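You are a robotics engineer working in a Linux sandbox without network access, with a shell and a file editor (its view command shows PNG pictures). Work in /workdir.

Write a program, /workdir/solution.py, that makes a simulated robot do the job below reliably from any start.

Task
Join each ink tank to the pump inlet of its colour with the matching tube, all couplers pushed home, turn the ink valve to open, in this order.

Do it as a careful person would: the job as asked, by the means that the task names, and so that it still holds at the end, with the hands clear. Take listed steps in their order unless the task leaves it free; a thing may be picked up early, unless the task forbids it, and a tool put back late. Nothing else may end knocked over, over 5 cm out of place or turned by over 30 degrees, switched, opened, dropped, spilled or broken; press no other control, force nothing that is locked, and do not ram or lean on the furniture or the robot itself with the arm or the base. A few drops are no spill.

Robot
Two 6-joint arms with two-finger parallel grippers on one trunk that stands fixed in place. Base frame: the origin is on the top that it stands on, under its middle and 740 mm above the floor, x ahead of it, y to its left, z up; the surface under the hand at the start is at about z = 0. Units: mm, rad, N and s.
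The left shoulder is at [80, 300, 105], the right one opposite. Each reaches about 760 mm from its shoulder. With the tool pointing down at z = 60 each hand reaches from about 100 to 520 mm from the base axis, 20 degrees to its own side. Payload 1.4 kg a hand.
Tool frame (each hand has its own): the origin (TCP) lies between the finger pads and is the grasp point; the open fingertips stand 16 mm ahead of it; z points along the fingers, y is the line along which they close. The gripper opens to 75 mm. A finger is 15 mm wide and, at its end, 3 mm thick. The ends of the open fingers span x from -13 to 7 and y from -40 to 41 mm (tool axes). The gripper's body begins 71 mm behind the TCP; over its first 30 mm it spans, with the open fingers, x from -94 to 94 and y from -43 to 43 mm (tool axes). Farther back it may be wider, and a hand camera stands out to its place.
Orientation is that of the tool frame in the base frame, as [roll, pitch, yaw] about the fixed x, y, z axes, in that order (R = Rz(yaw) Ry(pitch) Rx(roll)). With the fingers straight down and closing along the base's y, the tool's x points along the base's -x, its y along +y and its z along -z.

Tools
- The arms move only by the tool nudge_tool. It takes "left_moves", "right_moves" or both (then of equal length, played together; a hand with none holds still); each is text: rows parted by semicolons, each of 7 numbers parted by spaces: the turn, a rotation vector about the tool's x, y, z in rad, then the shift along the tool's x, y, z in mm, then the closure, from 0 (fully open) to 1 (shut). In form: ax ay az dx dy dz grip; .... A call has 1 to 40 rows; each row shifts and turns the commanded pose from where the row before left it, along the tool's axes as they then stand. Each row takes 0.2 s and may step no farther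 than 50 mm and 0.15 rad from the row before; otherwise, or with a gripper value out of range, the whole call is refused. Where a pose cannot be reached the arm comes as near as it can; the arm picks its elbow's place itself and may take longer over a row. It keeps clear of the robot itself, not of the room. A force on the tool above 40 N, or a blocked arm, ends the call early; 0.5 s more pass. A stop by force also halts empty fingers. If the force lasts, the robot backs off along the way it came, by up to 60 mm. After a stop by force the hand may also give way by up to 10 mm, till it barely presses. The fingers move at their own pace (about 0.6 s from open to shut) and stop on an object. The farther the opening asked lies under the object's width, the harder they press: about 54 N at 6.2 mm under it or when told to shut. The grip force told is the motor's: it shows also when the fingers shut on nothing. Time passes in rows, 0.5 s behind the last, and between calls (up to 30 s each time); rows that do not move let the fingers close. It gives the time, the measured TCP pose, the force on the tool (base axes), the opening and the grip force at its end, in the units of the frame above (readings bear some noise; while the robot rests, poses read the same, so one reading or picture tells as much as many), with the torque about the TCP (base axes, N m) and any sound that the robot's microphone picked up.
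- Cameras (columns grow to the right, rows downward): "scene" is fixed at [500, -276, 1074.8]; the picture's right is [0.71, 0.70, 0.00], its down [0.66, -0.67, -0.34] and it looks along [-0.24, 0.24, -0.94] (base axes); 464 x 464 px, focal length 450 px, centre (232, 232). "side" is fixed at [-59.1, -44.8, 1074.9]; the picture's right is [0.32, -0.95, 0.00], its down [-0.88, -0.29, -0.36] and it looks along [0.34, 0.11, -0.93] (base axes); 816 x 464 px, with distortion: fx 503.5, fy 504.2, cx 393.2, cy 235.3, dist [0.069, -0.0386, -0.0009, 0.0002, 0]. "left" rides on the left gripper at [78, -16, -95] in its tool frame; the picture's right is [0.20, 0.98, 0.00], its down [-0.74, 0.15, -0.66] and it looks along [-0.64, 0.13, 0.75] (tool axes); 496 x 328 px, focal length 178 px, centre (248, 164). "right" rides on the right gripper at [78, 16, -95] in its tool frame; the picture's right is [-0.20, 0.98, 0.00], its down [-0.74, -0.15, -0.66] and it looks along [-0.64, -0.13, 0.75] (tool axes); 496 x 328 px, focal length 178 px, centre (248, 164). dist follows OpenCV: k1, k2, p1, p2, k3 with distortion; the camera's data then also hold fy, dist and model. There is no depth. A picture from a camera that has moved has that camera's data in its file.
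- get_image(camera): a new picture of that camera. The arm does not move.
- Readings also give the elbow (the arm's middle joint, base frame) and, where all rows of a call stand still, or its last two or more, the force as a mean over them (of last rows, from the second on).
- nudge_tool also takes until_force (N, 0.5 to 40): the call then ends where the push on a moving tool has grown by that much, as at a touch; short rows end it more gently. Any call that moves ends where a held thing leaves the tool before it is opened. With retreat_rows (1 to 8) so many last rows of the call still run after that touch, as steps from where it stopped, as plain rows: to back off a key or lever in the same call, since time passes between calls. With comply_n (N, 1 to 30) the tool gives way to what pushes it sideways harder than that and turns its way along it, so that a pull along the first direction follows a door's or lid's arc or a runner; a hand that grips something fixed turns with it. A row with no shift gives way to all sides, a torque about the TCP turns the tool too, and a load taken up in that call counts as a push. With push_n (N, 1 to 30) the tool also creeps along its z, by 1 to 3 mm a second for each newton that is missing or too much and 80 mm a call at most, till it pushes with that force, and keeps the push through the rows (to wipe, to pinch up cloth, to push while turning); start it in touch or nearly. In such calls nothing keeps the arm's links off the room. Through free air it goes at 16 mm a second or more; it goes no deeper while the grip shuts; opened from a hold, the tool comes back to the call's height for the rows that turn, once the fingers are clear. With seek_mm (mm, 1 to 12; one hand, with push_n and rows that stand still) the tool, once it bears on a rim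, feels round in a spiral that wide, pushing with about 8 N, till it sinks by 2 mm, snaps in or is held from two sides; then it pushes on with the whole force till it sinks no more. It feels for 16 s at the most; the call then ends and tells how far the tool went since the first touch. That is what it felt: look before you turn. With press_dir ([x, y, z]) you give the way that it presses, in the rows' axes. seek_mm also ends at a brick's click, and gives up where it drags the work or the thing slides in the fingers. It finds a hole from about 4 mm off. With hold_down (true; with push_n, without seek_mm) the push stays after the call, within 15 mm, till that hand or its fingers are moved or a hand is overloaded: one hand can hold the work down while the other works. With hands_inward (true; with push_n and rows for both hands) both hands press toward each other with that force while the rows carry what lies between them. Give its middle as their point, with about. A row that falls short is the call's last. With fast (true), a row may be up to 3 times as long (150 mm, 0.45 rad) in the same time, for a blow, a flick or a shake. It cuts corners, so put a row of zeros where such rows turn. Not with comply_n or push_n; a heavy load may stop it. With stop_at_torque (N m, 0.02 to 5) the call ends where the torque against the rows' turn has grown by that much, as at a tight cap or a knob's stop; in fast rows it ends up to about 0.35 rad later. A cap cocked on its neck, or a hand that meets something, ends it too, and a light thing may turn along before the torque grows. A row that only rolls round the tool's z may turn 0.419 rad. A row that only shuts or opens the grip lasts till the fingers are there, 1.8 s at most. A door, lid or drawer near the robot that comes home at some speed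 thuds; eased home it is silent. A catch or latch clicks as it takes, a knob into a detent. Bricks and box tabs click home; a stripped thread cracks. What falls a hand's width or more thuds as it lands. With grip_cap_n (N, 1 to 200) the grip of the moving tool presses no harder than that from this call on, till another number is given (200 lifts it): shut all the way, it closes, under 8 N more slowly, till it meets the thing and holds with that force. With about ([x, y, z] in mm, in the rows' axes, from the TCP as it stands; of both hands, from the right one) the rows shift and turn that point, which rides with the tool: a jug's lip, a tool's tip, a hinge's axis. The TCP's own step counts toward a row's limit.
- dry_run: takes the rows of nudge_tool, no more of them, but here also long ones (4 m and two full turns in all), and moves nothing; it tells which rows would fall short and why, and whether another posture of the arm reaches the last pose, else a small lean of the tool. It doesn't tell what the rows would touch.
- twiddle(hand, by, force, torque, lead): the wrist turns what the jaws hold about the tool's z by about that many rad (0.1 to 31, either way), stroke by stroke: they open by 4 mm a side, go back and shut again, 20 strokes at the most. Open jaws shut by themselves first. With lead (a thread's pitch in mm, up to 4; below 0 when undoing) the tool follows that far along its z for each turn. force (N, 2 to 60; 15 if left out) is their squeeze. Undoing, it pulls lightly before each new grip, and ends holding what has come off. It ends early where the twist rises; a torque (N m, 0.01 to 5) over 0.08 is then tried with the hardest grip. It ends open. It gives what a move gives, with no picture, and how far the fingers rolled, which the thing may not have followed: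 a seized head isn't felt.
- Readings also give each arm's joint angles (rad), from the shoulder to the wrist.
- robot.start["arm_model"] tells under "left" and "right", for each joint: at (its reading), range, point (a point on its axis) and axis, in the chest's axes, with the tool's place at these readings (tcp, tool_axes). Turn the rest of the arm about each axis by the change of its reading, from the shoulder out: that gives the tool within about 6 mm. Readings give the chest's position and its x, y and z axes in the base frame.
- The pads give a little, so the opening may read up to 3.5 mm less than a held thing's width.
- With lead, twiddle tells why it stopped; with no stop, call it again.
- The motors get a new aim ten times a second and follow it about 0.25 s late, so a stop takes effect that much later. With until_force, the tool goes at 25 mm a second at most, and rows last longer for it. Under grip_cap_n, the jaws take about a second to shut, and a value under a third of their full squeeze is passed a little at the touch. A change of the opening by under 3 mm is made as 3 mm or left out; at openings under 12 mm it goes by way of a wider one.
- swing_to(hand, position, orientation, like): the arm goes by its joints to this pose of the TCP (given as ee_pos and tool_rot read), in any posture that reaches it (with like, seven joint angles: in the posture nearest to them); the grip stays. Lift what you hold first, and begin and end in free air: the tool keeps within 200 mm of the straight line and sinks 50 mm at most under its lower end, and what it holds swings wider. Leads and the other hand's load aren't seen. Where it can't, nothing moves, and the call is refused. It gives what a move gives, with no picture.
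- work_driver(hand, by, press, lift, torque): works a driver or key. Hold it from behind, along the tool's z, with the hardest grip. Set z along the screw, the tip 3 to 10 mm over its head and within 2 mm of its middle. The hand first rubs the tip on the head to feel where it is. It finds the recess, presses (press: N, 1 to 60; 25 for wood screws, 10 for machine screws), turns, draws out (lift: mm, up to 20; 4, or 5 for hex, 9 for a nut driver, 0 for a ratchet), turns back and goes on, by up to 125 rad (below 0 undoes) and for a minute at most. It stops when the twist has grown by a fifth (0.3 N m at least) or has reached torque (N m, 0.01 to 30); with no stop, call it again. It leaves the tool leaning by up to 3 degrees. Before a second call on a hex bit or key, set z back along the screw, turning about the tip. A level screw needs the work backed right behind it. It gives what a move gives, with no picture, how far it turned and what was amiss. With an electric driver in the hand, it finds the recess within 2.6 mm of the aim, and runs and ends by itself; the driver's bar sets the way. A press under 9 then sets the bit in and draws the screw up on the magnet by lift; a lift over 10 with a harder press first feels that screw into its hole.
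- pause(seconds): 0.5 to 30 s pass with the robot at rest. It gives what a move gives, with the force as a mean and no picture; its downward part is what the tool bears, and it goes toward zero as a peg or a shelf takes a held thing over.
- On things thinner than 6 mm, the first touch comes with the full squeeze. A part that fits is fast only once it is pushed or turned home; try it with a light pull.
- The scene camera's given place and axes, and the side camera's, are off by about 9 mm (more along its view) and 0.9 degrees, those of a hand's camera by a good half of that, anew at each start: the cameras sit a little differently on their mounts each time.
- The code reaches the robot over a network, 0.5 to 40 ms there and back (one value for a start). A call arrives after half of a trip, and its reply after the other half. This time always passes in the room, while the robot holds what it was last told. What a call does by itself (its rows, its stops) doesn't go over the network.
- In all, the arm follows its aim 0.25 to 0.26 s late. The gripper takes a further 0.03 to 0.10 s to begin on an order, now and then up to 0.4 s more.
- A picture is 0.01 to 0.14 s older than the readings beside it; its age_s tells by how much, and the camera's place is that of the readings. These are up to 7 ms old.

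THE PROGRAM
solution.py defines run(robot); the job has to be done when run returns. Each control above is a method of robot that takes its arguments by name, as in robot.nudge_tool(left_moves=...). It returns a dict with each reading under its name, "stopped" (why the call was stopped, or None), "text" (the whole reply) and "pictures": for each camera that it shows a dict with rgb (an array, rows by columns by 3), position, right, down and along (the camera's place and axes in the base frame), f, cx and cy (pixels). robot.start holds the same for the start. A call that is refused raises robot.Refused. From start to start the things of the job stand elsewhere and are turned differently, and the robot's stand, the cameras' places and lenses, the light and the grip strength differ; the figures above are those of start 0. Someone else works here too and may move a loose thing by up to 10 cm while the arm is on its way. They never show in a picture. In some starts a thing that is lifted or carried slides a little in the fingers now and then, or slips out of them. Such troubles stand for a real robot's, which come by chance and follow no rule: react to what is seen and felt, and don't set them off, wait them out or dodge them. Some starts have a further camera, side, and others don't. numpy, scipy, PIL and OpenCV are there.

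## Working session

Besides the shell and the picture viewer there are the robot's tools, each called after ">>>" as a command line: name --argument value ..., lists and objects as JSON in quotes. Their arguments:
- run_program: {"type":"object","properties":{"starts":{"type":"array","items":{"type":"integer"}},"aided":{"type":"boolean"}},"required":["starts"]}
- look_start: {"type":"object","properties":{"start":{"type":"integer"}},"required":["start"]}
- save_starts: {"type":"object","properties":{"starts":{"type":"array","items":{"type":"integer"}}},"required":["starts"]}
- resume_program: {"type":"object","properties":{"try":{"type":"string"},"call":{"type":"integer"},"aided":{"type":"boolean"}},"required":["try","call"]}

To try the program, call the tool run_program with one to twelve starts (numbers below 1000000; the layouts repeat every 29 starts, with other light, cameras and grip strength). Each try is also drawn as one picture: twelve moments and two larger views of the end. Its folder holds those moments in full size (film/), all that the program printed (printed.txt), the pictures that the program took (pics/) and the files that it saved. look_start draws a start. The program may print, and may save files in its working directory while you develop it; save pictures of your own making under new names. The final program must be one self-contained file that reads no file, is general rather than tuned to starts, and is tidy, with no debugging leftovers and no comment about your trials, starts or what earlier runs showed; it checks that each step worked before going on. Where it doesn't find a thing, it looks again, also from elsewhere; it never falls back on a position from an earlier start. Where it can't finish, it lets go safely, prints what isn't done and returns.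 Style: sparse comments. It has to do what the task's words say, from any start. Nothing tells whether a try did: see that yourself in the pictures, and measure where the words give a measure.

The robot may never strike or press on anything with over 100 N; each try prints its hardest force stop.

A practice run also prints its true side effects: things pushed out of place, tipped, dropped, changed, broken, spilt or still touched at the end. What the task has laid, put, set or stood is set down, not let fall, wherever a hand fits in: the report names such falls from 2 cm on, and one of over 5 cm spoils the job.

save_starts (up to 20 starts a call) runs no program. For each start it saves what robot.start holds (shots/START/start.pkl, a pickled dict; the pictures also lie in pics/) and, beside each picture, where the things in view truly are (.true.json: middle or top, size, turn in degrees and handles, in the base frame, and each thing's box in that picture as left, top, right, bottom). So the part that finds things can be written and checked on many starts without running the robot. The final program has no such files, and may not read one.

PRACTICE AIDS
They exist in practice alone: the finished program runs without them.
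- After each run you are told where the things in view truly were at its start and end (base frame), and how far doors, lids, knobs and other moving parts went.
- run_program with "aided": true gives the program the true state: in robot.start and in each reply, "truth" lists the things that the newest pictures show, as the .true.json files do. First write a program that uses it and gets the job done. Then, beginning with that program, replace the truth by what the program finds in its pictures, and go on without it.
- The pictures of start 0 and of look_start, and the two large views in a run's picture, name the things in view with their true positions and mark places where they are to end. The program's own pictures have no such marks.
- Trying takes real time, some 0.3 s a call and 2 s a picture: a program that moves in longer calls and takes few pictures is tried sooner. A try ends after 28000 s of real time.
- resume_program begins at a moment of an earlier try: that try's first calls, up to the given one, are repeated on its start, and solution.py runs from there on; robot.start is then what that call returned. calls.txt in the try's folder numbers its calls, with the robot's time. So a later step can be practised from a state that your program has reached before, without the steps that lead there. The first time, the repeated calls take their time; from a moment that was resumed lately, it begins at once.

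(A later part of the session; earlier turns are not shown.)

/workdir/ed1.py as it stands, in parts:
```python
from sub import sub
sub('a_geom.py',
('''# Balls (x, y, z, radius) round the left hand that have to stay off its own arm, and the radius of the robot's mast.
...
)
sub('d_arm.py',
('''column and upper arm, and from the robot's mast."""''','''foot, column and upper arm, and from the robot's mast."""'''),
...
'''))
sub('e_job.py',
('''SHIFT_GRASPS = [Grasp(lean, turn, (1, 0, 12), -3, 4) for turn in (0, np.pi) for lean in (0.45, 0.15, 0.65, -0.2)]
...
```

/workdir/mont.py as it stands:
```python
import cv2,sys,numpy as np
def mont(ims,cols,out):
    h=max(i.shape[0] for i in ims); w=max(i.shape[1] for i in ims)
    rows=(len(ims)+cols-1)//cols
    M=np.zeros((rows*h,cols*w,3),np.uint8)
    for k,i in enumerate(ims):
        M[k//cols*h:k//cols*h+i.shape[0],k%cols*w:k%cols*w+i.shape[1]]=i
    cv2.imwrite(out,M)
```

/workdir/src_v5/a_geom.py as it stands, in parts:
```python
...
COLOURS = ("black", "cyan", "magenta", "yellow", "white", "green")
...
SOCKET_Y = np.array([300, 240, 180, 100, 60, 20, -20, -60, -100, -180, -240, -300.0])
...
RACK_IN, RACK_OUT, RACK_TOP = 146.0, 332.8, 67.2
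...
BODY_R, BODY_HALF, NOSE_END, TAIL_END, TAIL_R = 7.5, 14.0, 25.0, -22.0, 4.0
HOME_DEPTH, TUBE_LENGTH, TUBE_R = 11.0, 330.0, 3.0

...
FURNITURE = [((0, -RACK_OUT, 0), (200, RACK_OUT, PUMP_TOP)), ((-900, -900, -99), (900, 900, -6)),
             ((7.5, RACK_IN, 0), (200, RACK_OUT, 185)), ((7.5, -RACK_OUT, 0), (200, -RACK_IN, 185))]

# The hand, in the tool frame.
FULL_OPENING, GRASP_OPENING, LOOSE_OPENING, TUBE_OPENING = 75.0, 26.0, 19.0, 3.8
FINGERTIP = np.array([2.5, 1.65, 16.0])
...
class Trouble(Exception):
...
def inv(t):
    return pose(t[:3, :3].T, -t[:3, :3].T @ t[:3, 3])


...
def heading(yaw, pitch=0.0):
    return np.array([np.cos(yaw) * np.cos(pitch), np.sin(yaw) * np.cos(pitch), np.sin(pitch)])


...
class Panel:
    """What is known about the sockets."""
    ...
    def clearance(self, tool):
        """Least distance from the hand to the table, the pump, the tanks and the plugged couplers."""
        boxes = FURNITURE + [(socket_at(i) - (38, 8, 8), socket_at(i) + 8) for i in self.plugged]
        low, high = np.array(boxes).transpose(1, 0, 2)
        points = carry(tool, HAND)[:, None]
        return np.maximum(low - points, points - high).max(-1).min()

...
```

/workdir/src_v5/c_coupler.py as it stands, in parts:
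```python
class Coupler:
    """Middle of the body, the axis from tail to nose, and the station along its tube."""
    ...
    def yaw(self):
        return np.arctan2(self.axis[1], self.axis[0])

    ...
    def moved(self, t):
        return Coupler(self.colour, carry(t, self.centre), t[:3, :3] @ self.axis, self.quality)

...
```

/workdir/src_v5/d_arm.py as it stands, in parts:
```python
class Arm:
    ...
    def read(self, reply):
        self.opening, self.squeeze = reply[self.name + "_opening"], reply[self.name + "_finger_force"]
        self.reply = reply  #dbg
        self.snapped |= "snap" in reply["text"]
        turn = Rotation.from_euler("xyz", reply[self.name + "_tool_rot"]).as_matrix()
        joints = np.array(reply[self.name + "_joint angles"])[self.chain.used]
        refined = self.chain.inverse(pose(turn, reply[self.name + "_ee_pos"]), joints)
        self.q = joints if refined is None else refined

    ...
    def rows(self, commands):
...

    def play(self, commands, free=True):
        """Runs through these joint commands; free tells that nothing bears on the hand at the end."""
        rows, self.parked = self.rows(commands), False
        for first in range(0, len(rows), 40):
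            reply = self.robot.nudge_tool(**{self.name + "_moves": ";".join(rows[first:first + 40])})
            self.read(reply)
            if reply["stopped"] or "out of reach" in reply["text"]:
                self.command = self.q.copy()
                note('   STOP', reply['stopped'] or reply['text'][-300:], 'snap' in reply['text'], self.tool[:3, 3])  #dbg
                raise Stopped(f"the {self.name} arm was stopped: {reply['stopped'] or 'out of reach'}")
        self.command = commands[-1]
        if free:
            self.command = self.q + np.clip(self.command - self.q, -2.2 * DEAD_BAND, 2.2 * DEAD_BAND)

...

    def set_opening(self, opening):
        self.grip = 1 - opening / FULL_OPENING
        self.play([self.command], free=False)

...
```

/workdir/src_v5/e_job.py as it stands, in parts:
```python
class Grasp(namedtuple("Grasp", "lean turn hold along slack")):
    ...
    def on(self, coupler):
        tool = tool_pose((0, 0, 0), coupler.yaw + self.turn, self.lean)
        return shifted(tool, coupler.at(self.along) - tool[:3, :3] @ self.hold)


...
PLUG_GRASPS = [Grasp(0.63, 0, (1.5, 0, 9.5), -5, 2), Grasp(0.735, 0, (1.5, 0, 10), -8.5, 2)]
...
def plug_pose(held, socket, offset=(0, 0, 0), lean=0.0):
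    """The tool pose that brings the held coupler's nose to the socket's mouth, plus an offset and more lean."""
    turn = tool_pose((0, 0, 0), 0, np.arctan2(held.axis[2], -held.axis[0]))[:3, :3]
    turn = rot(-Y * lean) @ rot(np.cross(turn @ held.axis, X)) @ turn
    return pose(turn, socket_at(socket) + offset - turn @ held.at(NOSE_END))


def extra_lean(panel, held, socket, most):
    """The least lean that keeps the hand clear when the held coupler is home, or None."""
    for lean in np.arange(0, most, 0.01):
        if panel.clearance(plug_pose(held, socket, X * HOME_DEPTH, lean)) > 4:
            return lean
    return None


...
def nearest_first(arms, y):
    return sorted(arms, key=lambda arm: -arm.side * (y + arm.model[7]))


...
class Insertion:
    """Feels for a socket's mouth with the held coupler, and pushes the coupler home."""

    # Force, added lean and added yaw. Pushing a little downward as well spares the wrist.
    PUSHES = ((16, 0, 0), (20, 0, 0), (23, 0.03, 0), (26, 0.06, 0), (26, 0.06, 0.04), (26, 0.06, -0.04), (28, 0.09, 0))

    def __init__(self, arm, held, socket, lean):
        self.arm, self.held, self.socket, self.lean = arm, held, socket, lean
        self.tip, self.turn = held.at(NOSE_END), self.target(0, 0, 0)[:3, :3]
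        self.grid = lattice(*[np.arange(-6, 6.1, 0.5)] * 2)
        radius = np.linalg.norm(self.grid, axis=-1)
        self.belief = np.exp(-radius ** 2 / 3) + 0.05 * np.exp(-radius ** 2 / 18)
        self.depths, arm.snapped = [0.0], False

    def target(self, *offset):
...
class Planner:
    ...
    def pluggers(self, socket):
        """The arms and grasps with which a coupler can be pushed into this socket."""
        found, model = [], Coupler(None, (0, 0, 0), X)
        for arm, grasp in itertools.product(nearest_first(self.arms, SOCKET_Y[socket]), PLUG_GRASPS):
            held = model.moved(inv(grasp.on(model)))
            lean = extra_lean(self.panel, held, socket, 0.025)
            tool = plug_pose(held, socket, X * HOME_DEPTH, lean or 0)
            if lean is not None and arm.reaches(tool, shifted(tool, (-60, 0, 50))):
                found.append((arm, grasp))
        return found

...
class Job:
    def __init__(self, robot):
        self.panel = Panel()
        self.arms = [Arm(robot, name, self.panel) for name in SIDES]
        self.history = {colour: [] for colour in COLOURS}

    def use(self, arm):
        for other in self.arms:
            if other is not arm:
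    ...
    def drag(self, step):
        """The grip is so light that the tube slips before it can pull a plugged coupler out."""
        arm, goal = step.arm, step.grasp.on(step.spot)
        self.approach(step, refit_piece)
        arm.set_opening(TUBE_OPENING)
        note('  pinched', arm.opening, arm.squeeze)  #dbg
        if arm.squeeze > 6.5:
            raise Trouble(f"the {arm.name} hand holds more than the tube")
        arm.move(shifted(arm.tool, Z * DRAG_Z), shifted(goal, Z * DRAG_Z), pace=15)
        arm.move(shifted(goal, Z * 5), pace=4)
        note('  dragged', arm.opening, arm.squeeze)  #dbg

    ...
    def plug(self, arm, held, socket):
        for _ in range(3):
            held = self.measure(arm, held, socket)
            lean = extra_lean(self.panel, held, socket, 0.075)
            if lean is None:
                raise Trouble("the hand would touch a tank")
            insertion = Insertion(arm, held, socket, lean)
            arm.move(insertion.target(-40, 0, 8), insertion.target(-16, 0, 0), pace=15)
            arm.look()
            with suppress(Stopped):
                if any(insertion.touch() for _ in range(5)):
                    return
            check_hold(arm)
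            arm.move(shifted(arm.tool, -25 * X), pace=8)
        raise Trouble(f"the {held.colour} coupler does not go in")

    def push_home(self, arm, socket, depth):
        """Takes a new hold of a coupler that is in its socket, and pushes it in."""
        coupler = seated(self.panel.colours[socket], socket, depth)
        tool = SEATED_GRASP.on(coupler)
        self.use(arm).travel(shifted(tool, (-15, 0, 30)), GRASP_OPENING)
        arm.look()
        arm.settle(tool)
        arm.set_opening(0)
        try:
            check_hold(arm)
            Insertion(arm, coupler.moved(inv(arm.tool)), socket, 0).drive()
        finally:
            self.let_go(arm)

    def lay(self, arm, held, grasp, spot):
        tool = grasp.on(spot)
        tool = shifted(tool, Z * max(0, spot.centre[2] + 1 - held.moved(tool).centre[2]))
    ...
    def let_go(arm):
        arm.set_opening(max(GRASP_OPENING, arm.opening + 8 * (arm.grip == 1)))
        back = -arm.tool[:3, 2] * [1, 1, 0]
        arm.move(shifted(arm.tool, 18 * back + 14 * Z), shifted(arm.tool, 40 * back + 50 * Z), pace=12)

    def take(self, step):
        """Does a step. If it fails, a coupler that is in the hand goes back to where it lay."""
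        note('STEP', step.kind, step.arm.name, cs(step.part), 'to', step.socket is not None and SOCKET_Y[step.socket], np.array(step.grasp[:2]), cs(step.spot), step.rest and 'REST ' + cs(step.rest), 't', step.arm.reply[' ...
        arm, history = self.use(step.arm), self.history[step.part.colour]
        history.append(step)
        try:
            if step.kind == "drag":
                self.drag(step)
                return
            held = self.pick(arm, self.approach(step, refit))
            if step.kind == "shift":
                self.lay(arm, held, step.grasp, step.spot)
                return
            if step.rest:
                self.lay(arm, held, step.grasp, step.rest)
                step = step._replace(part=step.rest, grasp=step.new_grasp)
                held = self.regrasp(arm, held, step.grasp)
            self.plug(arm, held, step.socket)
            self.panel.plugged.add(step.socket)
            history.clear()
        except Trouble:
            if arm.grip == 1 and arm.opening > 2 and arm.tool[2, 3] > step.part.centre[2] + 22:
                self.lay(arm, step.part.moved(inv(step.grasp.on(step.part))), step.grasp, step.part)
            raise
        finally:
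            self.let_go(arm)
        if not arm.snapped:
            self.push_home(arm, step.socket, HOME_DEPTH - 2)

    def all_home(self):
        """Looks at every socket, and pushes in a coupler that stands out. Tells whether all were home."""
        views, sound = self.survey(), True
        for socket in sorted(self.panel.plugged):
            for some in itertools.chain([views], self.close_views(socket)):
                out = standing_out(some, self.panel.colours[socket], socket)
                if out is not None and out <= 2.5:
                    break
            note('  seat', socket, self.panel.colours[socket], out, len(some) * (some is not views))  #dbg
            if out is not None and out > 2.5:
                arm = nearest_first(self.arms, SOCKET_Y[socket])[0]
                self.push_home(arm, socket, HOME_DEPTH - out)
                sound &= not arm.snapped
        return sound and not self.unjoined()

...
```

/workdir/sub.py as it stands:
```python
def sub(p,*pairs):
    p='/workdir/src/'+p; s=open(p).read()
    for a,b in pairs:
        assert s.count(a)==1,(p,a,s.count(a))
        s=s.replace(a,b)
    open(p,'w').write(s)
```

```bash
cd /workdir; cat > st1.py <<'EOF'
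from show import *
import re
P=Panel(); rows=[]
for f in sorted(glob.glob('runs/02[5-9]_*/out.txt'))+sorted(glob.glob('runs/03*_*/out.txt')):
    cur=None
    for l in open(f):
        if 'STEP' in l:
            m=re.search(r'STEP plug (\w+) (\w+) .* to (-?[\d.]+)',l); cur=m and dict(f=f[5:-8],arm=m[1],y=float(m[3]),t=0,F=None,n=l.split()[0],held=None)
            if cur: rows.append(cur)
        elif cur and ' held ' in l and '->' in l:
            m=re.search(r'-> \w+ \[(.*?)\] yaw (\S+) pit (\S+)',l); cur['held']=Coupler('x',np.array(m[1].split(),float),heading(np.radians(float(m[2])),np.radians(float(m[3]))))
        elif cur and ' push ' in l and cur['F'] is None or cur and ' push ' in l and 'SNAP' in l:
            w=np.array(re.findall(r'\[(.*?)\]',l)[2].split(),float); cur['t']=min(cur['t'],w[4])
            if 'SNAP' in l and cur['F'] is None: cur['F']=float(l.split()[2])
        elif ' seat ' in l: cur=None
out=[]
for r in rows:
    if r['held'] is None or abs(r['y'])<100: continue
    s=list(SOCKET_Y).index(r['y']); c0=P.clearance(plug_pose(r['held'],s,X*HOME_DEPTH,0)); lean=extra_lean(P,r['held'],s,.075)
    out.append((c0,lean,r['t'],r['F'],r))
print(len(out))
for lo,hi in((-9,2),(2,4),(4,6),(6,8),(8,10),(10,30)):
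    o=[x for x in out if lo<=x[0]<hi]; print(lo,hi,len(o),'contacts',sum(x[2]<-.7 for x in o),'forces',np.unique([x[3] or 0 for x in o],return_counts=True))
for x in out:
    if x[2]<-.7: print('%.1f'%x[0],x[1:4],x[4]['f'],x[4]['n'],x[4]['arm'],x[4]['y'])
m=Coupler(None,(0,0,0),X); h=m.moved(inv(PLUG_GRASPS[1].on(m))); print([round(P.clearance(plug_pose(h,0,X*HOME_DEPTH,l)),1) for l in(0,.01,.02,.03,.05)])
EOF
python3 st1.py; awk '/^\[414\] STEP/,/^\[480\]/' runs/029_start1/out.txt | grep -v "option\|berth\|refit\|pre " | cut -c1-120
```

```text
147
-9 2 7 contacts 1 forces (array([ 0., 16., 20.]), array([5, 1, 1]))
2 4 17 contacts 8 forces (array([ 0., 16., 20., 23., 26.]), array([ 2,  1, 11,  2,  1]))
4 6 32 contacts 16 forces (array([16., 20., 23., 26.]), array([ 5, 22,  2,  3]))
6 8 27 contacts 5 forces (array([ 0., 16., 20., 23., 26., 28.]), array([ 1,  1, 19,  3,  2,  1]))
8 10 21 contacts 0 forces (array([ 0., 20., 23., 26.]), array([ 4, 14,  1,  2]))
10 30 41 contacts 0 forces (array([ 0., 16., 20.]), array([ 7,  3, 31]))
5.0 (np.float64(0.0), np.float64(-2.0), 26.0) 026_start0 [27] right -300.0
5.9 (np.float64(0.0), np.float64(-2.7), 20.0) 026_start0 [169] right -180.0
5.2 (np.float64(0.0), np.float64(-2.1), 16.0) 026_start1 [603] left 180.0
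3.8 (np.float64(0.01), np.float64(-3.1), None) 026_start1 [2283] right -240.0
3.9 (np.float64(0.01), np.float64(-1.3), 20.0) 026_start2 [122] right -300.0
6.1 (np.float64(0.0), np.float64(-1.8), 20.0) 026_start2 [193] right -240.0
4.3 (np.float64(0.0), np.float64(-2.9), 20.0) 026_start3 [56] left 300.0
5.9 (np.float64(0.0), np.float64(-1.3), 20.0) 026_start3 [109] left 240.0
3.1 (np.float64(0.01), np.float64(-2.5), 16.0) 026_start3 [209] right -300.0
3.4 (np.float64(0.01), np.float64(-1.4), 20.0) 026_start3 [449] right -240.0
4.0 (np.float64(0.01), np.float64(-1.9), 26.0) 026_start4 [429] right -300.0
7.5 (np.float64(0.0), np.float64(-2.5), None) 026_start4 [501] right -240.0
7.4 (np.float64(0.0), np.float64(-1.8), 26.0) 026_start5 [55] left 300.0
5.7 (np.float64(0.0), np.float64(-3.3), 20.0) 026_start5 [493] left 180.0
6.5 (np.float64(0.0), np.float64(-1.0), 20.0) 026_start5 [552] left 240.0
5.5 (np.float64(0.0), np.float64(-1.3), 20.0) 026_start6 [27] right -300.0
5.0 (np.float64(0.0), np.float64(-2.9), 20.0) 026_start6 [222] left 300.0
6.4 (np.float64(0.0), np.float64(-2.6), 23.0) 028_start0 [216] right -240.0
4.1 (np.float64(0.0), np.float64(-2.4), 26.0) 028_start0 [709] left 180.0
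5.7 (np.float64(0.0), np.float64(-1.2), 20.0) 028_start1 [78] left 300.0
4.6 (np.float64(0.0), np.float64(-1.0), 20.0) 028_start1 [891] right -180.0
4.7 (np.float64(0.0), np.float64(-1.6), 20.0) 028_start12 [254] right -300.0
4.2 (np.float64(0.0), np.float64(-2.6), 20.0) 028_start6 [880] left 300.0
5.2 (np.float64(0.0), np.float64(-1.4), 20.0) 028_start6 [1072] left 180.0
3.6 (np.float64(0.01), np.float64(-1.0), 20.0) 029_start1 [513] right -180.0
2.8 (np.float64(0.02), np.float64(-0.9), 20.0) 029_start3 [81] right -300.0
4.7 (np.float64(0.0), np.float64(-2.1), 16.0) 029_start5 [110] left 300.0
2.9 (np.float64(0.02), np.float64(-3.9), 23.0) 029_start5 [758] left 180.0
1.0 (np.float64(0.03), np.float64(-2.3), 16.0) 029_start6 [115] right -300.0
5.4 (np.float64(0.0), np.float64(-0.9), 20.0) 029_start6 [362] left 300.0
[np.float64(4.8), np.float64(5.9), np.float64(7.0), np.float64(8.2), np.float64(10.5)]
[414] STEP plug right green [-141.2 -157.1    7.6] yaw 66 pit 0.0 q 3.73 to -100.0 [0.7 0. ] green [ -75.  -240.     7.5
[419]   at [-1.6  1.6 -1.1 -0.1  0.2  0.2] [-1.3, -3.1, 3.1]
[420]   at [-0.7  0.2 -0.6 -0.1  0.1 -0. ] [-0.8, 0.3, 0.2]
[421]   closed 13.5 green [-5.4 -1.  15.3] yaw -180 pit 41.9 q 5.64
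[424]   held green [-5.4 -0.  15.3] yaw -180 pit 41.9 q 0.00 -> green [-6.2 -0.3 17.5] yaw 180 pit 45.0 q 0.76 13.5
[428]    touch [0. 0.] [-2.7 -1.9] [ 1.3  2.  -0.1]
[429]     push 5 [3.7 1.2 1.5] [-3.5 -0.6  0.5  0.   0.1  0. ] 
[430]     push 11 [4.9 0.2 1.7] [-11.    0.1   0.2  -0.   -0.1  -0. ] 
[431]     seen [3.4 1.9 0.8]
[432]     push 16 [ 5.1 -0.2  0.7] [-14.6  -0.6   4.7   0.    0.1   0.1] 
[433]     push 20 [ 5.9 -0.4 -0.4] [-19.1   0.2   4.6   0.1  -0.    0. ] 
[434]     push 23 [11.7 -2.7 -0.9] [-15.8   1.3   5.7  -0.    0.2  -0. ] 
[435]     push 26 [12.5 -3.1 -1. ] [-22.8   0.3   9.1  -0.    0.2  -0. ] 
[436]     push 26 [12.7 -3.2 -1. ] [-23.4   2.3   9.1  -0.1   0.2  -0.1] 
[437]     push 26 [12.8 -3.  -1.1] [-26.3  -2.1   8.5   0.    0.1   0.2] 
[438]     push 28 [13. -3. -1.] [-27.4   0.2  13.2   0.1   0.4  -0.1] 
[439]     push 12 [11.9 -2.1 -2. ] [-13.3  -0.7  -0.4   0.   -0.1   0. ] 
[440]     push 0 [ 9.9 -0.6 -3.5] [-1.4 -0.1  0.  -0.   0.   0. ] 
[445]   at [ 0.  -0.9  0.8  0.  -0.1 -0.2] [0.2, 0.4, 1.2]
[447]     push 16 [11.  -1.9  1.3] [-14.9   0.1   4.1  -0.    0.   -0. ] 
[448]     push 20 [11.7 -2.2  1.5] [-19.2   0.8   6.   -0.    0.1  -0.1] 
[449]     push 23 [11.9 -2.2  1.8] [-20.7   1.7   7.9  -0.1   0.3  -0. ] 
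[450]     push 26 [12.  -2.3  1.9] [-22.5   0.2  10.   -0.    0.3   0. ] 
[451]     push 26 [12.4 -2.4  2. ] [-23.4   1.9  10.2  -0.    0.4  -0.2] 
[452]     push 26 [12.4 -2.2  1.9] [-26.4  -1.1   9.5  -0.    0.2   0.1] 
[453]     push 28 [12.3 -2.5  2. ] [-26.1   1.3  12.3  -0.1   0.5  -0.1] 
[454]     push 12 [11.7 -1.4  1.4] [-10.7   0.3  -1.4   0.1  -0.   -0. ] 
[455]     push 0 [ 9.7  0.8 -0.2] [ 0.7  0.8 -0.7  0.   0.1  0. ] 
[480] STEP drag right black [-99.2  30.3   3. ] yaw 141 pit -0.0 q 0.00 to False [0.1 3.1] black [-260.   130.3    3. ] 
```

```bash
cd /workdir; cat > ed2.py <<'EOF'
from sub import sub
sub('a_geom.py',
('''((7.5, RACK_IN, 0), (200, RACK_OUT, 185)), ((7.5, -RACK_OUT, 0), (200, -RACK_IN, 185))]''','''((4, RACK_IN, 0), (200, RACK_OUT, 185)), ((4, -RACK_OUT, 0), (200, -RACK_IN, 185))]'''),
('FULL_OPENING, GRASP_OPENING, LOOSE_OPENING, TUBE_OPENING = 75.0, 26.0, 19.0, 3.8','FULL_OPENING, GRASP_OPENING, LOOSE_OPENING = 75.0, 26.0, 19.0\nFULL_SQUEEZE, TUBE_SQUEEZE = 200, 4'),
('''HOME_DEPTH, TUBE_LENGTH''','''HOME_DEPTH, TUBE_LENGTH'''),
)
sub('d_arm.py',
('''        self.opening, self.squeeze = reply[self.name + "_opening"], reply[self.name + "_finger_force"]
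''','''        self.opening = reply[self.name + "_opening"]
        self.squeeze = reply[self.name + "_finger_force"]  #dbg
'''),
('def play(self, commands, free=True):','def play(self, commands, free=True, **options):'),
('''";".join(rows[first:first + 40])})
            self.read''','''";".join(rows[first:first + 40])}, **options)
            self.read'''),
('''    def set_opening(self, opening):
        self.grip = 1 - opening / FULL_OPENING
        self.play([self.command], free=False)''','''    def set_opening(self, opening, squeeze=FULL_SQUEEZE):
        self.grip = 1 - opening / FULL_OPENING
        self.play([self.command], free=False, grip_cap_n=squeeze)'''),
)
sub('e_job.py',
('extra_lean(self.panel, held, socket, 0.025)','extra_lean(self.panel, held, socket, 0.045)'),
('extra_lean(self.panel, held, socket, 0.075)','extra_lean(self.panel, held, socket, 0.095)'),
('''    # Force, added lean and added yaw. Pushing a little downward as well spares the wrist.
    PUSHES = ((16, 0, 0), (20, 0, 0), (23, 0.03, 0), (26, 0.06, 0), (26, 0.06, 0.04), (26, 0.06, -0.04), (28, 0.09, 0))
''','''    # Force, added lean and added yaw. Pushing a little downward as well spares the wrist.
    PUSHES = ((16, 0, 0), (20, 0, 0), (23, 0.02, 0), (26, 0.05, 0), (26, 0.02, 0.05), (26, 0.02, -0.05),
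              (26, -0.04, 0), (28, 0.08, 0))
'''),
('''        arm.set_opening(TUBE_OPENING)
''','''        arm.set_opening(0, TUBE_SQUEEZE)
'''),
('''        if arm.squeeze > 6.5:
            raise Trouble(f"the {arm.name} hand holds more than the tube")
''','''        if arm.opening > 8:
            raise Trouble(f"the {arm.name} hand holds more than the tube")
'''),
('arm.grip == 1 and arm.opening > 2 and','step.kind != "drag" and arm.grip == 1 and arm.opening > 2 and'),
('''        self.history = {colour: [] for colour in COLOURS}
''','''        self.history = {colour: [] for colour in COLOURS}
        # Sockets whose coupler was not heard to snap in, with how often it may still be pushed.
        self.silent = {}
'''),
('''        finally:
            self.let_go(arm)

    def lay(''','''        finally:
            self.let_go(arm)
        self.silent[socket] = 0 if arm.snapped else max(self.silent.get(socket, 0) - 1, 0)

    def lay('''),
('''        if not arm.snapped:
            self.push_home(''','''        self.silent[step.socket] = 0 if arm.snapped else 3
        if not arm.snapped:
            self.push_home('''),
('''                if out is not None and out <= 2.5:
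                    break
''','''                if out is not None and out < 0.4:
                    break
'''),
('''            if out is not None and out > 2.5:
                arm = nearest_first(self.arms, SOCKET_Y[socket])[0]
                self.push_home(arm, socket, HOME_DEPTH - out)
                sound &= not arm.snapped
''','''            if self.silent[socket] or out is not None and out >= 0.4:
                arm = nearest_first(self.arms, SOCKET_Y[socket])[0]
                self.push_home(arm, socket, HOME_DEPTH - max(out or 0, 0))
                sound &= not arm.snapped and not self.silent[socket]
'''),
('max(self.silent.get(socket, 0) - 1, 0)','max(self.silent[socket] - 1, 0)'),
)
EOF
python3 ed2.py && ./build.sh && python3 gm.py | head -5; grep -h " seat " runs/02[89]*/out.txt | awk '{k=$4; if($5!="None"){n[k]++; s[k]+=$5; a[k]=a[k]" "sprintf("%.1f",$5)}} END{for(k in n) print k, a[k]}'
```

```text
2032 solution.py
-110 300:L1 240:L1R1 180:L1R1 100:R1L1 60:R0R1L0L1 20:R0R1L0L1 -20:R0R1L0L1 -60:R0R1 -100:R1 -180:R1 -240:R1 -300:R1
-60 300:L1 240:L1 180:L1R1 100:L1R1 60:L0L1R0R1 20:R0R1L0L1 -20:R0R1L0L1 -60:R0R1L0L1 -100:R1 -180:R1 -240:R1 -300:R1
-10 300:L1 240:L1 180:L1 100:L1R1 60:L0L1R0R1 20:L0L1R0R1 -20:R0R1L0L1 -60:R0R1L0L1 -100:R1L1 -180:R1 -240:R1 -300:R1
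40 300:L1 240:L1 180:L1 100:L1R1 60:L0L1R0R1 20:L0L1R0R1 -20:L0L1R0R1 -60:R0R1L0L1 -100:R1L1 -180:R1L1 -240:R1 -300:R1
90 300:L1 240:L1 180:L1 100:L1 60:L0L1R1 20:L0L1R0R1 -20:L0L1R0R1 -60:L0L1R0R1 -100:R1L1 -180:R1L1 -240:R1L1 -300:R1
cyan  -1.5 -1.0 -1.8 -1.5 -1.8 -1.5 -1.8 -1.5 -1.8 -1.8 -0.2 -1.2 0.8 -1.5 -1.8 -1.0
white  -1.2 -0.5 -0.8 -1.5 -1.8 0.8 -1.2 -0.8 -1.0 -1.8 -1.8 0.0 -1.2 -0.2 -0.1 -0.8
yellow  -1.0 -1.0 0.2 -0.5 -1.0 -1.2 -1.0 1.0 -1.0 0.0 -1.5 -1.5 -0.8 -1.8 -1.2 -0.5
magenta  2.5 -1.2 -1.0 -2.5 -1.2 -1.0 -1.2 -2.2 -1.2 -1.2 -1.0 -1.0 1.5 -1.5 -1.5 -1.0
black  -1.2 -1.2 -1.2 -1.2 -1.2 -1.5 -1.2 -2.0 -1.2 -1.5 -0.6 -1.0 -1.0 -1.2 -1.0 -1.2
green  -1.0 -2.0 -1.8 -0.5 -1.5 -2.2 4.0 -0.2 -0.8 -1.8 -1.2 -1.5 -1.2 -2.8 -1.5 -1.0
```

>>> run_program --starts '[2,4,7,8,9,10,11,13]'

```text
start 2: the program ran to its end; ended at 1427 s after 1090 calls; force stops 0; side effects: none; picture: runs/030_start2/film.png
truly, at the start (base frame, mm): magenta ink tube middle [184.0, 181.0, 4.0]; magenta coupler middle [273.0, 240.0, 7.0], turned -74.0 degrees; magenta coupler middle [291.0, 171.0, 8.0], turned -79.0 degrees; cyan ink tube middle [277.0, 154.0, 4.0]; cyan coupler middle [374.0, 203.0, 8.0], turned -81.0 degrees; cyan coupler middle [377.0, 141.0, 8.0], turned -78.0 degrees; white ink tube middle [273.0, 81.0, 4.0]; white coupler middle [375.0, 89.0, 8.0], turned -105.0 degrees; white coupler middle [367.0, 27.0, 7.0], turned -103.0 degrees; black ink tube middle [261.0, -83.0, 3.0]; black coupler middle [348.0, -22.0, 8.0], turned -72.0 degrees; black coupler middle [367.0, -83.0, 8.0], turned -72.0 degrees; yellow ink tube middle [288.0, -206.0, 3.0]; yellow coupler middle [392.0, -182.0, 8.0], turned -95.0 degrees; yellow coupler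 middle [386.0, -246.0, 8.0], turned -95.0 degrees; green ink tube middle [177.0, -252.0, 3.0]
truly, at the end (base frame, mm): magenta ink tube middle [331.0, 92.0, 22.0]; magenta coupler middle [422.0, 170.0, 45.0], turned -90.0 degrees; magenta coupler middle [422.0, 10.0, 45.0], turned -90.0 degrees; cyan ink tube middle [347.0, 168.0, 29.0]; cyan coupler middle [422.0, 290.0, 45.0], turned -90.0 degrees; cyan coupler middle [422.0, 50.0, 45.0], turned -91.0 degrees; white ink tube middle [328.0, -123.0, 24.0]; white coupler middle [422.0, -70.0, 45.0], turned -91.0 degrees; white coupler middle [422.0, -190.0, 45.0], turned -90.0 degrees; black ink tube middle [328.0, 159.0, 25.0]; black coupler middle [422.0, 230.0, 45.0], turned -90.0 degrees; black coupler middle [422.0, 90.0, 45.0], turned -90.0 degrees; yellow ink tube middle [362.0, -169.0, 26.0]; yellow coupler middle [422.0, -30.0, 45.0], turned -89.0 degrees; yellow coupler middle [422.0, -309.0, 45.0], turned -93.0 degrees; green ink tube middle [328.0, -181.0, 23.0]

start 4: the program ran to its end; ended at 2616 s after 1950 calls; force stops 0; side effects: ink magenta tube a is still touched; picture: runs/030_start4/film.png
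truly, at the start (base frame, mm): magenta ink tube middle [208.0, 184.0, 3.0]; magenta coupler middle [303.0, 231.0, 8.0], turned -82.0 degrees; magenta coupler middle [312.0, 168.0, 8.0], turned -82.0 degrees; cyan ink tube middle [198.0, 74.0, 3.0]; cyan coupler middle [302.0, 92.0, 8.0], turned -98.0 degrees; cyan coupler middle [293.0, 29.0, 8.0], turned -98.0 degrees; white ink tube middle [286.0, -64.0, 3.0]; white coupler middle [383.0, -21.0, 8.0], turned -84.0 degrees; white coupler middle [390.0, -85.0, 8.0], turned -84.0 degrees; black ink tube middle [275.0, -174.0, 4.0]; black coupler middle [375.0, -140.0, 8.0], turned -89.0 degrees; black coupler middle [376.0, -204.0, 7.0], turned -89.0 degrees; yellow ink tube middle [207.0, -211.0, 3.0]; yellow coupler middle [302.0, -165.0, 8.0], turned -82.0 degrees; yellow coupler middle [311.0, -229.0, 8.0], turned -82.0 degrees; green ink tube middle [242.0, -407.0, 3.0]
truly, at the end (base frame, mm): magenta ink tube middle [319.0, -19.0, 24.0]; magenta coupler middle [392.0, 70.0, 51.0], turned -98.0 degrees; magenta coupler middle [422.0, -90.0, 45.0], turned -90.0 degrees; cyan ink tube middle [347.0, 71.0, 26.0]; cyan coupler middle [422.0, 190.0, 45.0], turned -89.0 degrees; cyan coupler middle [422.0, -50.0, 45.0], turned -91.0 degrees; white ink tube middle [325.0, -232.0, 27.0]; white coupler middle [422.0, -170.0, 45.0], turned -90.0 degrees; white coupler middle [422.0, -290.0, 45.0], turned -90.0 degrees; black ink tube middle [323.0, -258.0, 19.0]; black coupler middle [280.0, -187.0, 8.0], turned -16.0 degrees; black coupler middle [393.0, -147.0, 11.0], turned -28.0 degrees; yellow ink tube middle [362.0, -270.0, 29.0]; yellow coupler middle [422.0, -130.0, 45.0], turned -90.0 degrees; yellow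 coupler middle [422.0, -410.0, 45.0], turned -91.0 degrees; green ink tube middle [328.0, -281.0, 21.0]
Trying again: the green coupler does not go in.
Trying again: the magenta coupler does not sit well in the fingers.
Trying again: the hand would touch a tank.
Trying again: the magenta coupler does not go in.
Trying again: the magenta coupler does not go in.
Trying again: the magenta coupler does not sit well in the fingers.
Trying again: the magenta coupler does not sit well in the fingers.
Trying again: the magenta coupler does not go in.
Trying again: the magenta coupler does not go in.
Trying again: the magenta coupler does not go in.
Trying again: the magenta coupler does not go in.
Trying again: the hand would touch a tank.
Trying again: the magenta coupler does not go in.
Trying again: the magenta coupler does not go in.

start 7: the program ran to its end; ended at 953 s after 707 calls; force stops 0; side effects: none; picture: runs/030_start7/film.png
truly, at the start (base frame, mm): magenta ink tube middle [288.0, 303.0, 3.0]; magenta coupler middle [386.0, 342.0, 8.0], turned -86.0 degrees; magenta coupler middle [391.0, 278.0, 8.0], turned -86.0 degrees; cyan ink tube middle [169.0, 47.0, 3.0]; cyan coupler middle [272.0, 73.0, 8.0], turned -94.0 degrees; cyan coupler middle [268.0, 9.0, 8.0], turned -94.0 degrees; white ink tube middle [293.0, 17.0, 3.0]; white coupler middle [399.0, 20.0, 8.0], turned -106.0 degrees; white coupler middle [381.0, -41.0, 8.0], turned -106.0 degrees; black ink tube middle [235.0, -154.0, 3.0]; black coupler middle [332.0, -100.0, 8.0], turned -76.0 degrees; black coupler middle [337.0, -181.0, 8.0], turned -87.0 degrees; yellow ink tube middle [277.0, -246.0, 3.0]; yellow coupler middle [386.0, -238.0, 8.0], turned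 -99.0 degrees; yellow coupler middle [366.0, -294.0, 8.0], turned -101.0 degrees; green ink tube middle [200.0, -406.0, 3.0]
truly, at the end (base frame, mm): magenta ink tube middle [330.0, 39.0, 23.0]; magenta coupler middle [422.0, 120.0, 45.0], turned -90.0 degrees; magenta coupler middle [422.0, -40.0, 45.0], turned -91.0 degrees; cyan ink tube middle [347.0, 121.0, 26.0]; cyan coupler middle [422.0, 240.0, 45.0], turned -90.0 degrees; cyan coupler middle [422.0, 0.0, 45.0], turned -90.0 degrees; white ink tube middle [327.0, -178.0, 23.0]; white coupler middle [422.0, -120.0, 45.0], turned -90.0 degrees; white coupler middle [422.0, -240.0, 45.0], turned -90.0 degrees; black ink tube middle [328.0, 111.0, 24.0]; black coupler middle [422.0, 180.0, 45.0], turned -90.0 degrees; black coupler middle [422.0, 40.0, 45.0], turned -90.0 degrees; yellow ink tube middle [361.0, -220.0, 32.0]; yellow coupler middle [422.0, -80.0, 45.0], turned -90.0 degrees; yellow coupler middle [422.0, -360.0, 45.0], turned -90.0 degrees; green ink tube middle [328.0, -228.0, 24.0]
Trying again: the right hand holds more than the tube.
Trying again: the right hand holds more than the tube.

start 8: the program ran to its end; ended at 1332 s after 1018 calls; force stops 0; side effects: none; picture: runs/030_start8/film.png
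truly, at the start (base frame, mm): magenta ink tube middle [229.0, 211.0, 3.0]; magenta coupler middle [317.0, 270.0, 8.0], turned -74.0 degrees; magenta coupler middle [335.0, 208.0, 8.0], turned -74.0 degrees; cyan ink tube middle [260.0, 74.0, 3.0]; cyan coupler middle [364.0, 93.0, 8.0], turned -97.0 degrees; cyan coupler middle [356.0, 29.0, 8.0], turned -97.0 degrees; white ink tube middle [253.0, -25.0, 3.0]; white coupler middle [359.0, -30.0, 8.0], turned -110.0 degrees; white coupler middle [337.0, -90.0, 8.0], turned -110.0 degrees; black ink tube middle [294.0, -158.0, 3.0]; black coupler middle [400.0, -167.0, 8.0], turned -112.0 degrees; black coupler middle [376.0, -226.0, 8.0], turned -112.0 degrees; yellow ink tube middle [196.0, -169.0, 5.0]; yellow coupler middle [301.0, -181.0, 8.0], turned -113.0 degrees; yellow coupler middle [276.0, -239.0, 7.0], turned -114.0 degrees; green ink tube middle [237.0, -377.0, 3.0]
truly, at the end (base frame, mm): magenta ink tube middle [331.0, -7.0, 23.0]; magenta coupler middle [422.0, 70.0, 45.0], turned -90.0 degrees; magenta coupler middle [422.0, -90.0, 45.0], turned -90.0 degrees; cyan ink tube middle [345.0, 71.0, 30.0]; cyan coupler middle [422.0, 190.0, 45.0], turned -90.0 degrees; cyan coupler middle [422.0, -50.0, 45.0], turned -90.0 degrees; white ink tube middle [326.0, -231.0, 24.0]; white coupler middle [422.0, -170.0, 45.0], turned -90.0 degrees; white coupler middle [422.0, -290.0, 45.0], turned -90.0 degrees; black ink tube middle [327.0, 62.0, 27.0]; black coupler middle [422.0, 130.0, 45.0], turned -90.0 degrees; black coupler middle [422.0, -10.0, 45.0], turned -90.0 degrees; yellow ink tube middle [361.0, -270.0, 31.0]; yellow coupler middle [422.0, -130.0, 45.0], turned -89.0 degrees; yellow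 coupler middle [422.0, -410.0, 45.0], turned -91.0 degrees; green ink tube middle [327.0, -279.0, 25.0]
Trying again: the left hand holds more than the tube.
Trying again: the right hand does not hold the coupler.
Trying again: the right arm was stopped: stopped in row 4 (right hand): the held thing left the tool; the commanded pose is now the measured one.
Trying again: the right hand holds more than the tube.
Trying again: the right hand holds more than the tube.
Trying again: the right hand holds more than the tube.
Trying again: the right hand holds more than the tube.
Trying again: the right hand holds more than the tube.
Trying again: the right hand holds more than the tube.

start 9: the program ran to its end; ended at 1128 s after 898 calls; force stops 0; side effects: none; picture: runs/030_start9/film.png
truly, at the start (base frame, mm): magenta ink tube middle [178.0, 243.0, 3.0]; magenta coupler middle [243.0, 326.0, 8.0], turned -56.0 degrees; magenta coupler middle [279.0, 273.0, 8.0], turned -56.0 degrees; cyan ink tube middle [274.0, 179.0, 3.0]; cyan coupler middle [372.0, 219.0, 8.0], turned -85.0 degrees; cyan coupler middle [377.0, 155.0, 8.0], turned -85.0 degrees; white ink tube middle [256.0, 65.0, 3.0]; white coupler middle [360.0, 83.0, 8.0], turned -98.0 degrees; white coupler middle [351.0, 19.0, 8.0], turned -98.0 degrees; black ink tube middle [266.0, -100.0, 3.0]; black coupler middle [367.0, -69.0, 8.0], turned -90.0 degrees; black coupler middle [367.0, -133.0, 8.0], turned -90.0 degrees; yellow ink tube middle [260.0, -176.0, 3.0]; yellow coupler middle [366.0, -171.0, 8.0], turned -105.0 degrees; yellow coupler middle [350.0, -233.0, 8.0], turned -105.0 degrees; green ink tube middle [243.0, -283.0, 3.0]
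truly, at the end (base frame, mm): magenta ink tube middle [330.0, 87.0, 23.0]; magenta coupler middle [422.0, 169.0, 45.0], turned -89.0 degrees; magenta coupler middle [422.0, 10.0, 45.0], turned -91.0 degrees; cyan ink tube middle [347.0, 169.0, 25.0]; cyan coupler middle [422.0, 290.0, 45.0], turned -89.0 degrees; cyan coupler middle [422.0, 50.0, 45.0], turned -90.0 degrees; white ink tube middle [326.0, -131.0, 24.0]; white coupler middle [422.0, -70.0, 45.0], turned -90.0 degrees; white coupler middle [422.0, -190.0, 45.0], turned -90.0 degrees; black ink tube middle [328.0, 162.0, 24.0]; black coupler middle [422.0, 230.0, 45.0], turned -90.0 degrees; black coupler middle [422.0, 90.0, 45.0], turned -90.0 degrees; yellow ink tube middle [363.0, -171.0, 26.0]; yellow coupler middle [422.0, -31.0, 45.0], turned -88.0 degrees; yellow coupler middle [422.0, -310.0, 45.0], turned -91.0 degrees; green ink tube middle [328.0, -178.0, 25.0]
Trying again: the white coupler does not go in.
Trying again: the hand would touch a tank.

start 10: the program ran to its end; ended at 1708 s after 1297 calls; force stops 0; side effects: none; picture: runs/030_start10/film.png
truly, at the start (base frame, mm): magenta ink tube middle [237.0, 392.0, 3.0]; magenta coupler middle [342.0, 400.0, 8.0], turned -104.0 degrees; magenta coupler middle [327.0, 338.0, 8.0], turned -104.0 degrees; cyan ink tube middle [279.0, 239.0, 3.0]; cyan coupler middle [368.0, 295.0, 8.0], turned -76.0 degrees; cyan coupler middle [384.0, 233.0, 8.0], turned -76.0 degrees; white ink tube middle [216.0, 90.0, 3.0]; white coupler middle [307.0, 145.0, 8.0], turned -77.0 degrees; white coupler middle [321.0, 83.0, 8.0], turned -77.0 degrees; black ink tube middle [258.0, 69.0, 4.0]; black coupler middle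 [358.0, 33.0, 7.0], turned -126.0 degrees; black coupler middle [319.0, -18.0, 7.0], turned -129.0 degrees; yellow ink tube middle [286.0, -125.0, 3.0]; yellow coupler middle [391.0, -113.0, 8.0], turned -101.0 degrees; yellow coupler middle [379.0, -176.0, 8.0], turned -101.0 degrees; green ink tube middle [256.0, -249.0, 3.0]
truly, at the end (base frame, mm): magenta ink tube middle [330.0, 139.0, 27.0]; magenta coupler middle [422.0, 220.0, 45.0], turned -89.0 degrees; magenta coupler middle [422.0, 60.0, 45.0], turned -90.0 degrees; cyan ink tube middle [347.0, 221.0, 25.0]; cyan coupler middle [422.0, 340.0, 45.0], turned -89.0 degrees; cyan coupler middle [422.0, 100.0, 45.0], turned -90.0 degrees; white ink tube middle [326.0, -83.0, 24.0]; white coupler middle [422.0, -20.0, 45.0], turned -89.0 degrees; white coupler middle [422.0, -140.0, 45.0], turned -90.0 degrees; black ink tube middle [329.0, 207.0, 22.0]; black coupler middle [422.0, 280.0, 45.0], turned -89.0 degrees; black coupler middle [422.0, 140.0, 45.0], turned -90.0 degrees; yellow ink tube middle [373.0, -117.0, 30.0]; yellow coupler middle [422.0, 20.0, 45.0], turned -89.0 degrees; yellow coupler middle [422.0, -259.0, 45.0], turned -92.0 degrees; green ink tube middle [382.0, -138.0, 32.0]
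Trying again: the green coupler does not go in.
Trying again: the green coupler does not go in.
Trying again: the left hand does not hold the coupler.
Trying again: the left hand holds more than the tube.

start 11: the program ran to its end; ended at 1425 s after 1074 calls; force stops 0; side effects: none; picture: runs/030_start11/film.png
truly, at the start (base frame, mm): magenta ink tube middle [282.0, 422.0, 3.0]; magenta coupler middle [388.0, 422.0, 8.0], turned -108.0 degrees; magenta coupler middle [368.0, 361.0, 8.0], turned -108.0 degrees; cyan ink tube middle [242.0, 278.0, 3.0]; cyan coupler middle [347.0, 263.0, 8.0], turned -116.0 degrees; cyan coupler middle [319.0, 206.0, 8.0], turned -116.0 degrees; white ink tube middle [261.0, 56.0, 3.0]; white coupler middle [336.0, 131.0, 8.0], turned -63.0 degrees; white coupler middle [365.0, 74.0, 8.0], turned -63.0 degrees; black ink tube middle [228.0, -32.0, 4.0]; black coupler middle [323.0, 18.0, 7.0], turned -79.0 degrees; black coupler middle [331.0, -44.0, 7.0], turned -81.0 degrees; yellow ink tube middle [219.0, -107.0, 5.0]; yellow coupler middle [319.0, -101.0, 8.0], turned -106.0 degrees; yellow coupler middle [315.0, -163.0, 7.0], turned -103.0 degrees; green ink tube middle [288.0, -299.0, 3.0]
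truly, at the end (base frame, mm): magenta ink tube middle [331.0, 138.0, 23.0]; magenta coupler middle [422.0, 220.0, 45.0], turned -90.0 degrees; magenta coupler middle [422.0, 60.0, 45.0], turned -90.0 degrees; cyan ink tube middle [347.0, 219.0, 25.0]; cyan coupler middle [422.0, 340.0, 45.0], turned -90.0 degrees; cyan coupler middle [422.0, 100.0, 45.0], turned -91.0 degrees; white ink tube middle [326.0, -82.0, 26.0]; white coupler middle [422.0, -20.0, 45.0], turned -89.0 degrees; white coupler middle [422.0, -140.0, 45.0], turned -90.0 degrees; black ink tube middle [332.0, 218.0, 25.0]; black coupler middle [422.0, 280.0, 45.0], turned -90.0 degrees; black coupler middle [422.0, 140.0, 45.0], turned -91.0 degrees; yellow ink tube middle [359.0, -116.0, 35.0]; yellow coupler middle [422.0, 20.0, 45.0], turned -90.0 degrees; yellow coupler middle [422.0, -259.0, 45.0], turned -94.0 degrees; green ink tube middle [329.0, -132.0, 22.0]
Trying again: the left arm was stopped: stopped in row 5 (left hand): the held thing left the tool; the commanded pose is now the measured one.
Trying again: the yellow coupler slid off its socket.

start 13: the program ran to its end; ended at 1344 s after 1030 calls; force stops 0; side effects: none; picture: runs/030_start13/film.png
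truly, at the start (base frame, mm): magenta ink tube middle [195.0, 277.0, 3.0]; magenta coupler middle [299.0, 295.0, 8.0], turned -98.0 degrees; magenta coupler middle [290.0, 232.0, 8.0], turned -98.0 degrees; cyan ink tube middle [270.0, 146.0, 3.0]; cyan coupler middle [364.0, 195.0, 8.0], turned -80.0 degrees; cyan coupler middle [375.0, 132.0, 8.0], turned -80.0 degrees; white ink tube middle [224.0, 37.0, 3.0]; white coupler middle [324.0, 73.0, 8.0], turned -88.0 degrees; white coupler middle [326.0, 9.0, 8.0], turned -88.0 degrees; black ink tube middle [273.0, -72.0, 3.0]; black coupler middle [373.0, -37.0, 8.0], turned -88.0 degrees; black coupler middle [375.0, -101.0, 8.0], turned -88.0 degrees; yellow ink tube middle [252.0, -261.0, 6.0]; yellow coupler middle [322.0, -186.0, 8.0], turned -57.0 degrees; yellow coupler middle [348.0, -219.0, 7.0], turned -56.0 degrees; green ink tube middle [236.0, -292.0, 3.0]
truly, at the end (base frame, mm): magenta ink tube middle [331.0, 87.0, 22.0]; magenta coupler middle [422.0, 170.0, 44.0], turned -90.0 degrees; magenta coupler middle [422.0, 10.0, 45.0], turned -90.0 degrees; cyan ink tube middle [351.0, 165.0, 36.0]; cyan coupler middle [422.0, 290.0, 45.0], turned 91.0 degrees; cyan coupler middle [422.0, 50.0, 45.0], turned -91.0 degrees; white ink tube middle [326.0, -134.0, 23.0]; white coupler middle [422.0, -70.0, 44.0], turned -90.0 degrees; white coupler middle [422.0, -190.0, 45.0], turned -90.0 degrees; black ink tube middle [328.0, 163.0, 24.0]; black coupler middle [422.0, 230.0, 45.0], turned -90.0 degrees; black coupler middle [422.0, 90.0, 45.0], turned -91.0 degrees; yellow ink tube middle [362.0, -170.0, 31.0]; yellow coupler middle [422.0, -30.0, 45.0], turned -90.0 degrees; yellow coupler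 middle [422.0, -310.0, 45.0], turned -90.0 degrees; green ink tube middle [327.0, -178.0, 26.0]
Trying again: the white coupler does not sit well in the fingers.
Trying again: the white coupler slid off its socket.
Trying again: the cyan coupler does not go in.
Trying again: the cyan tube is not where it was seen.
```

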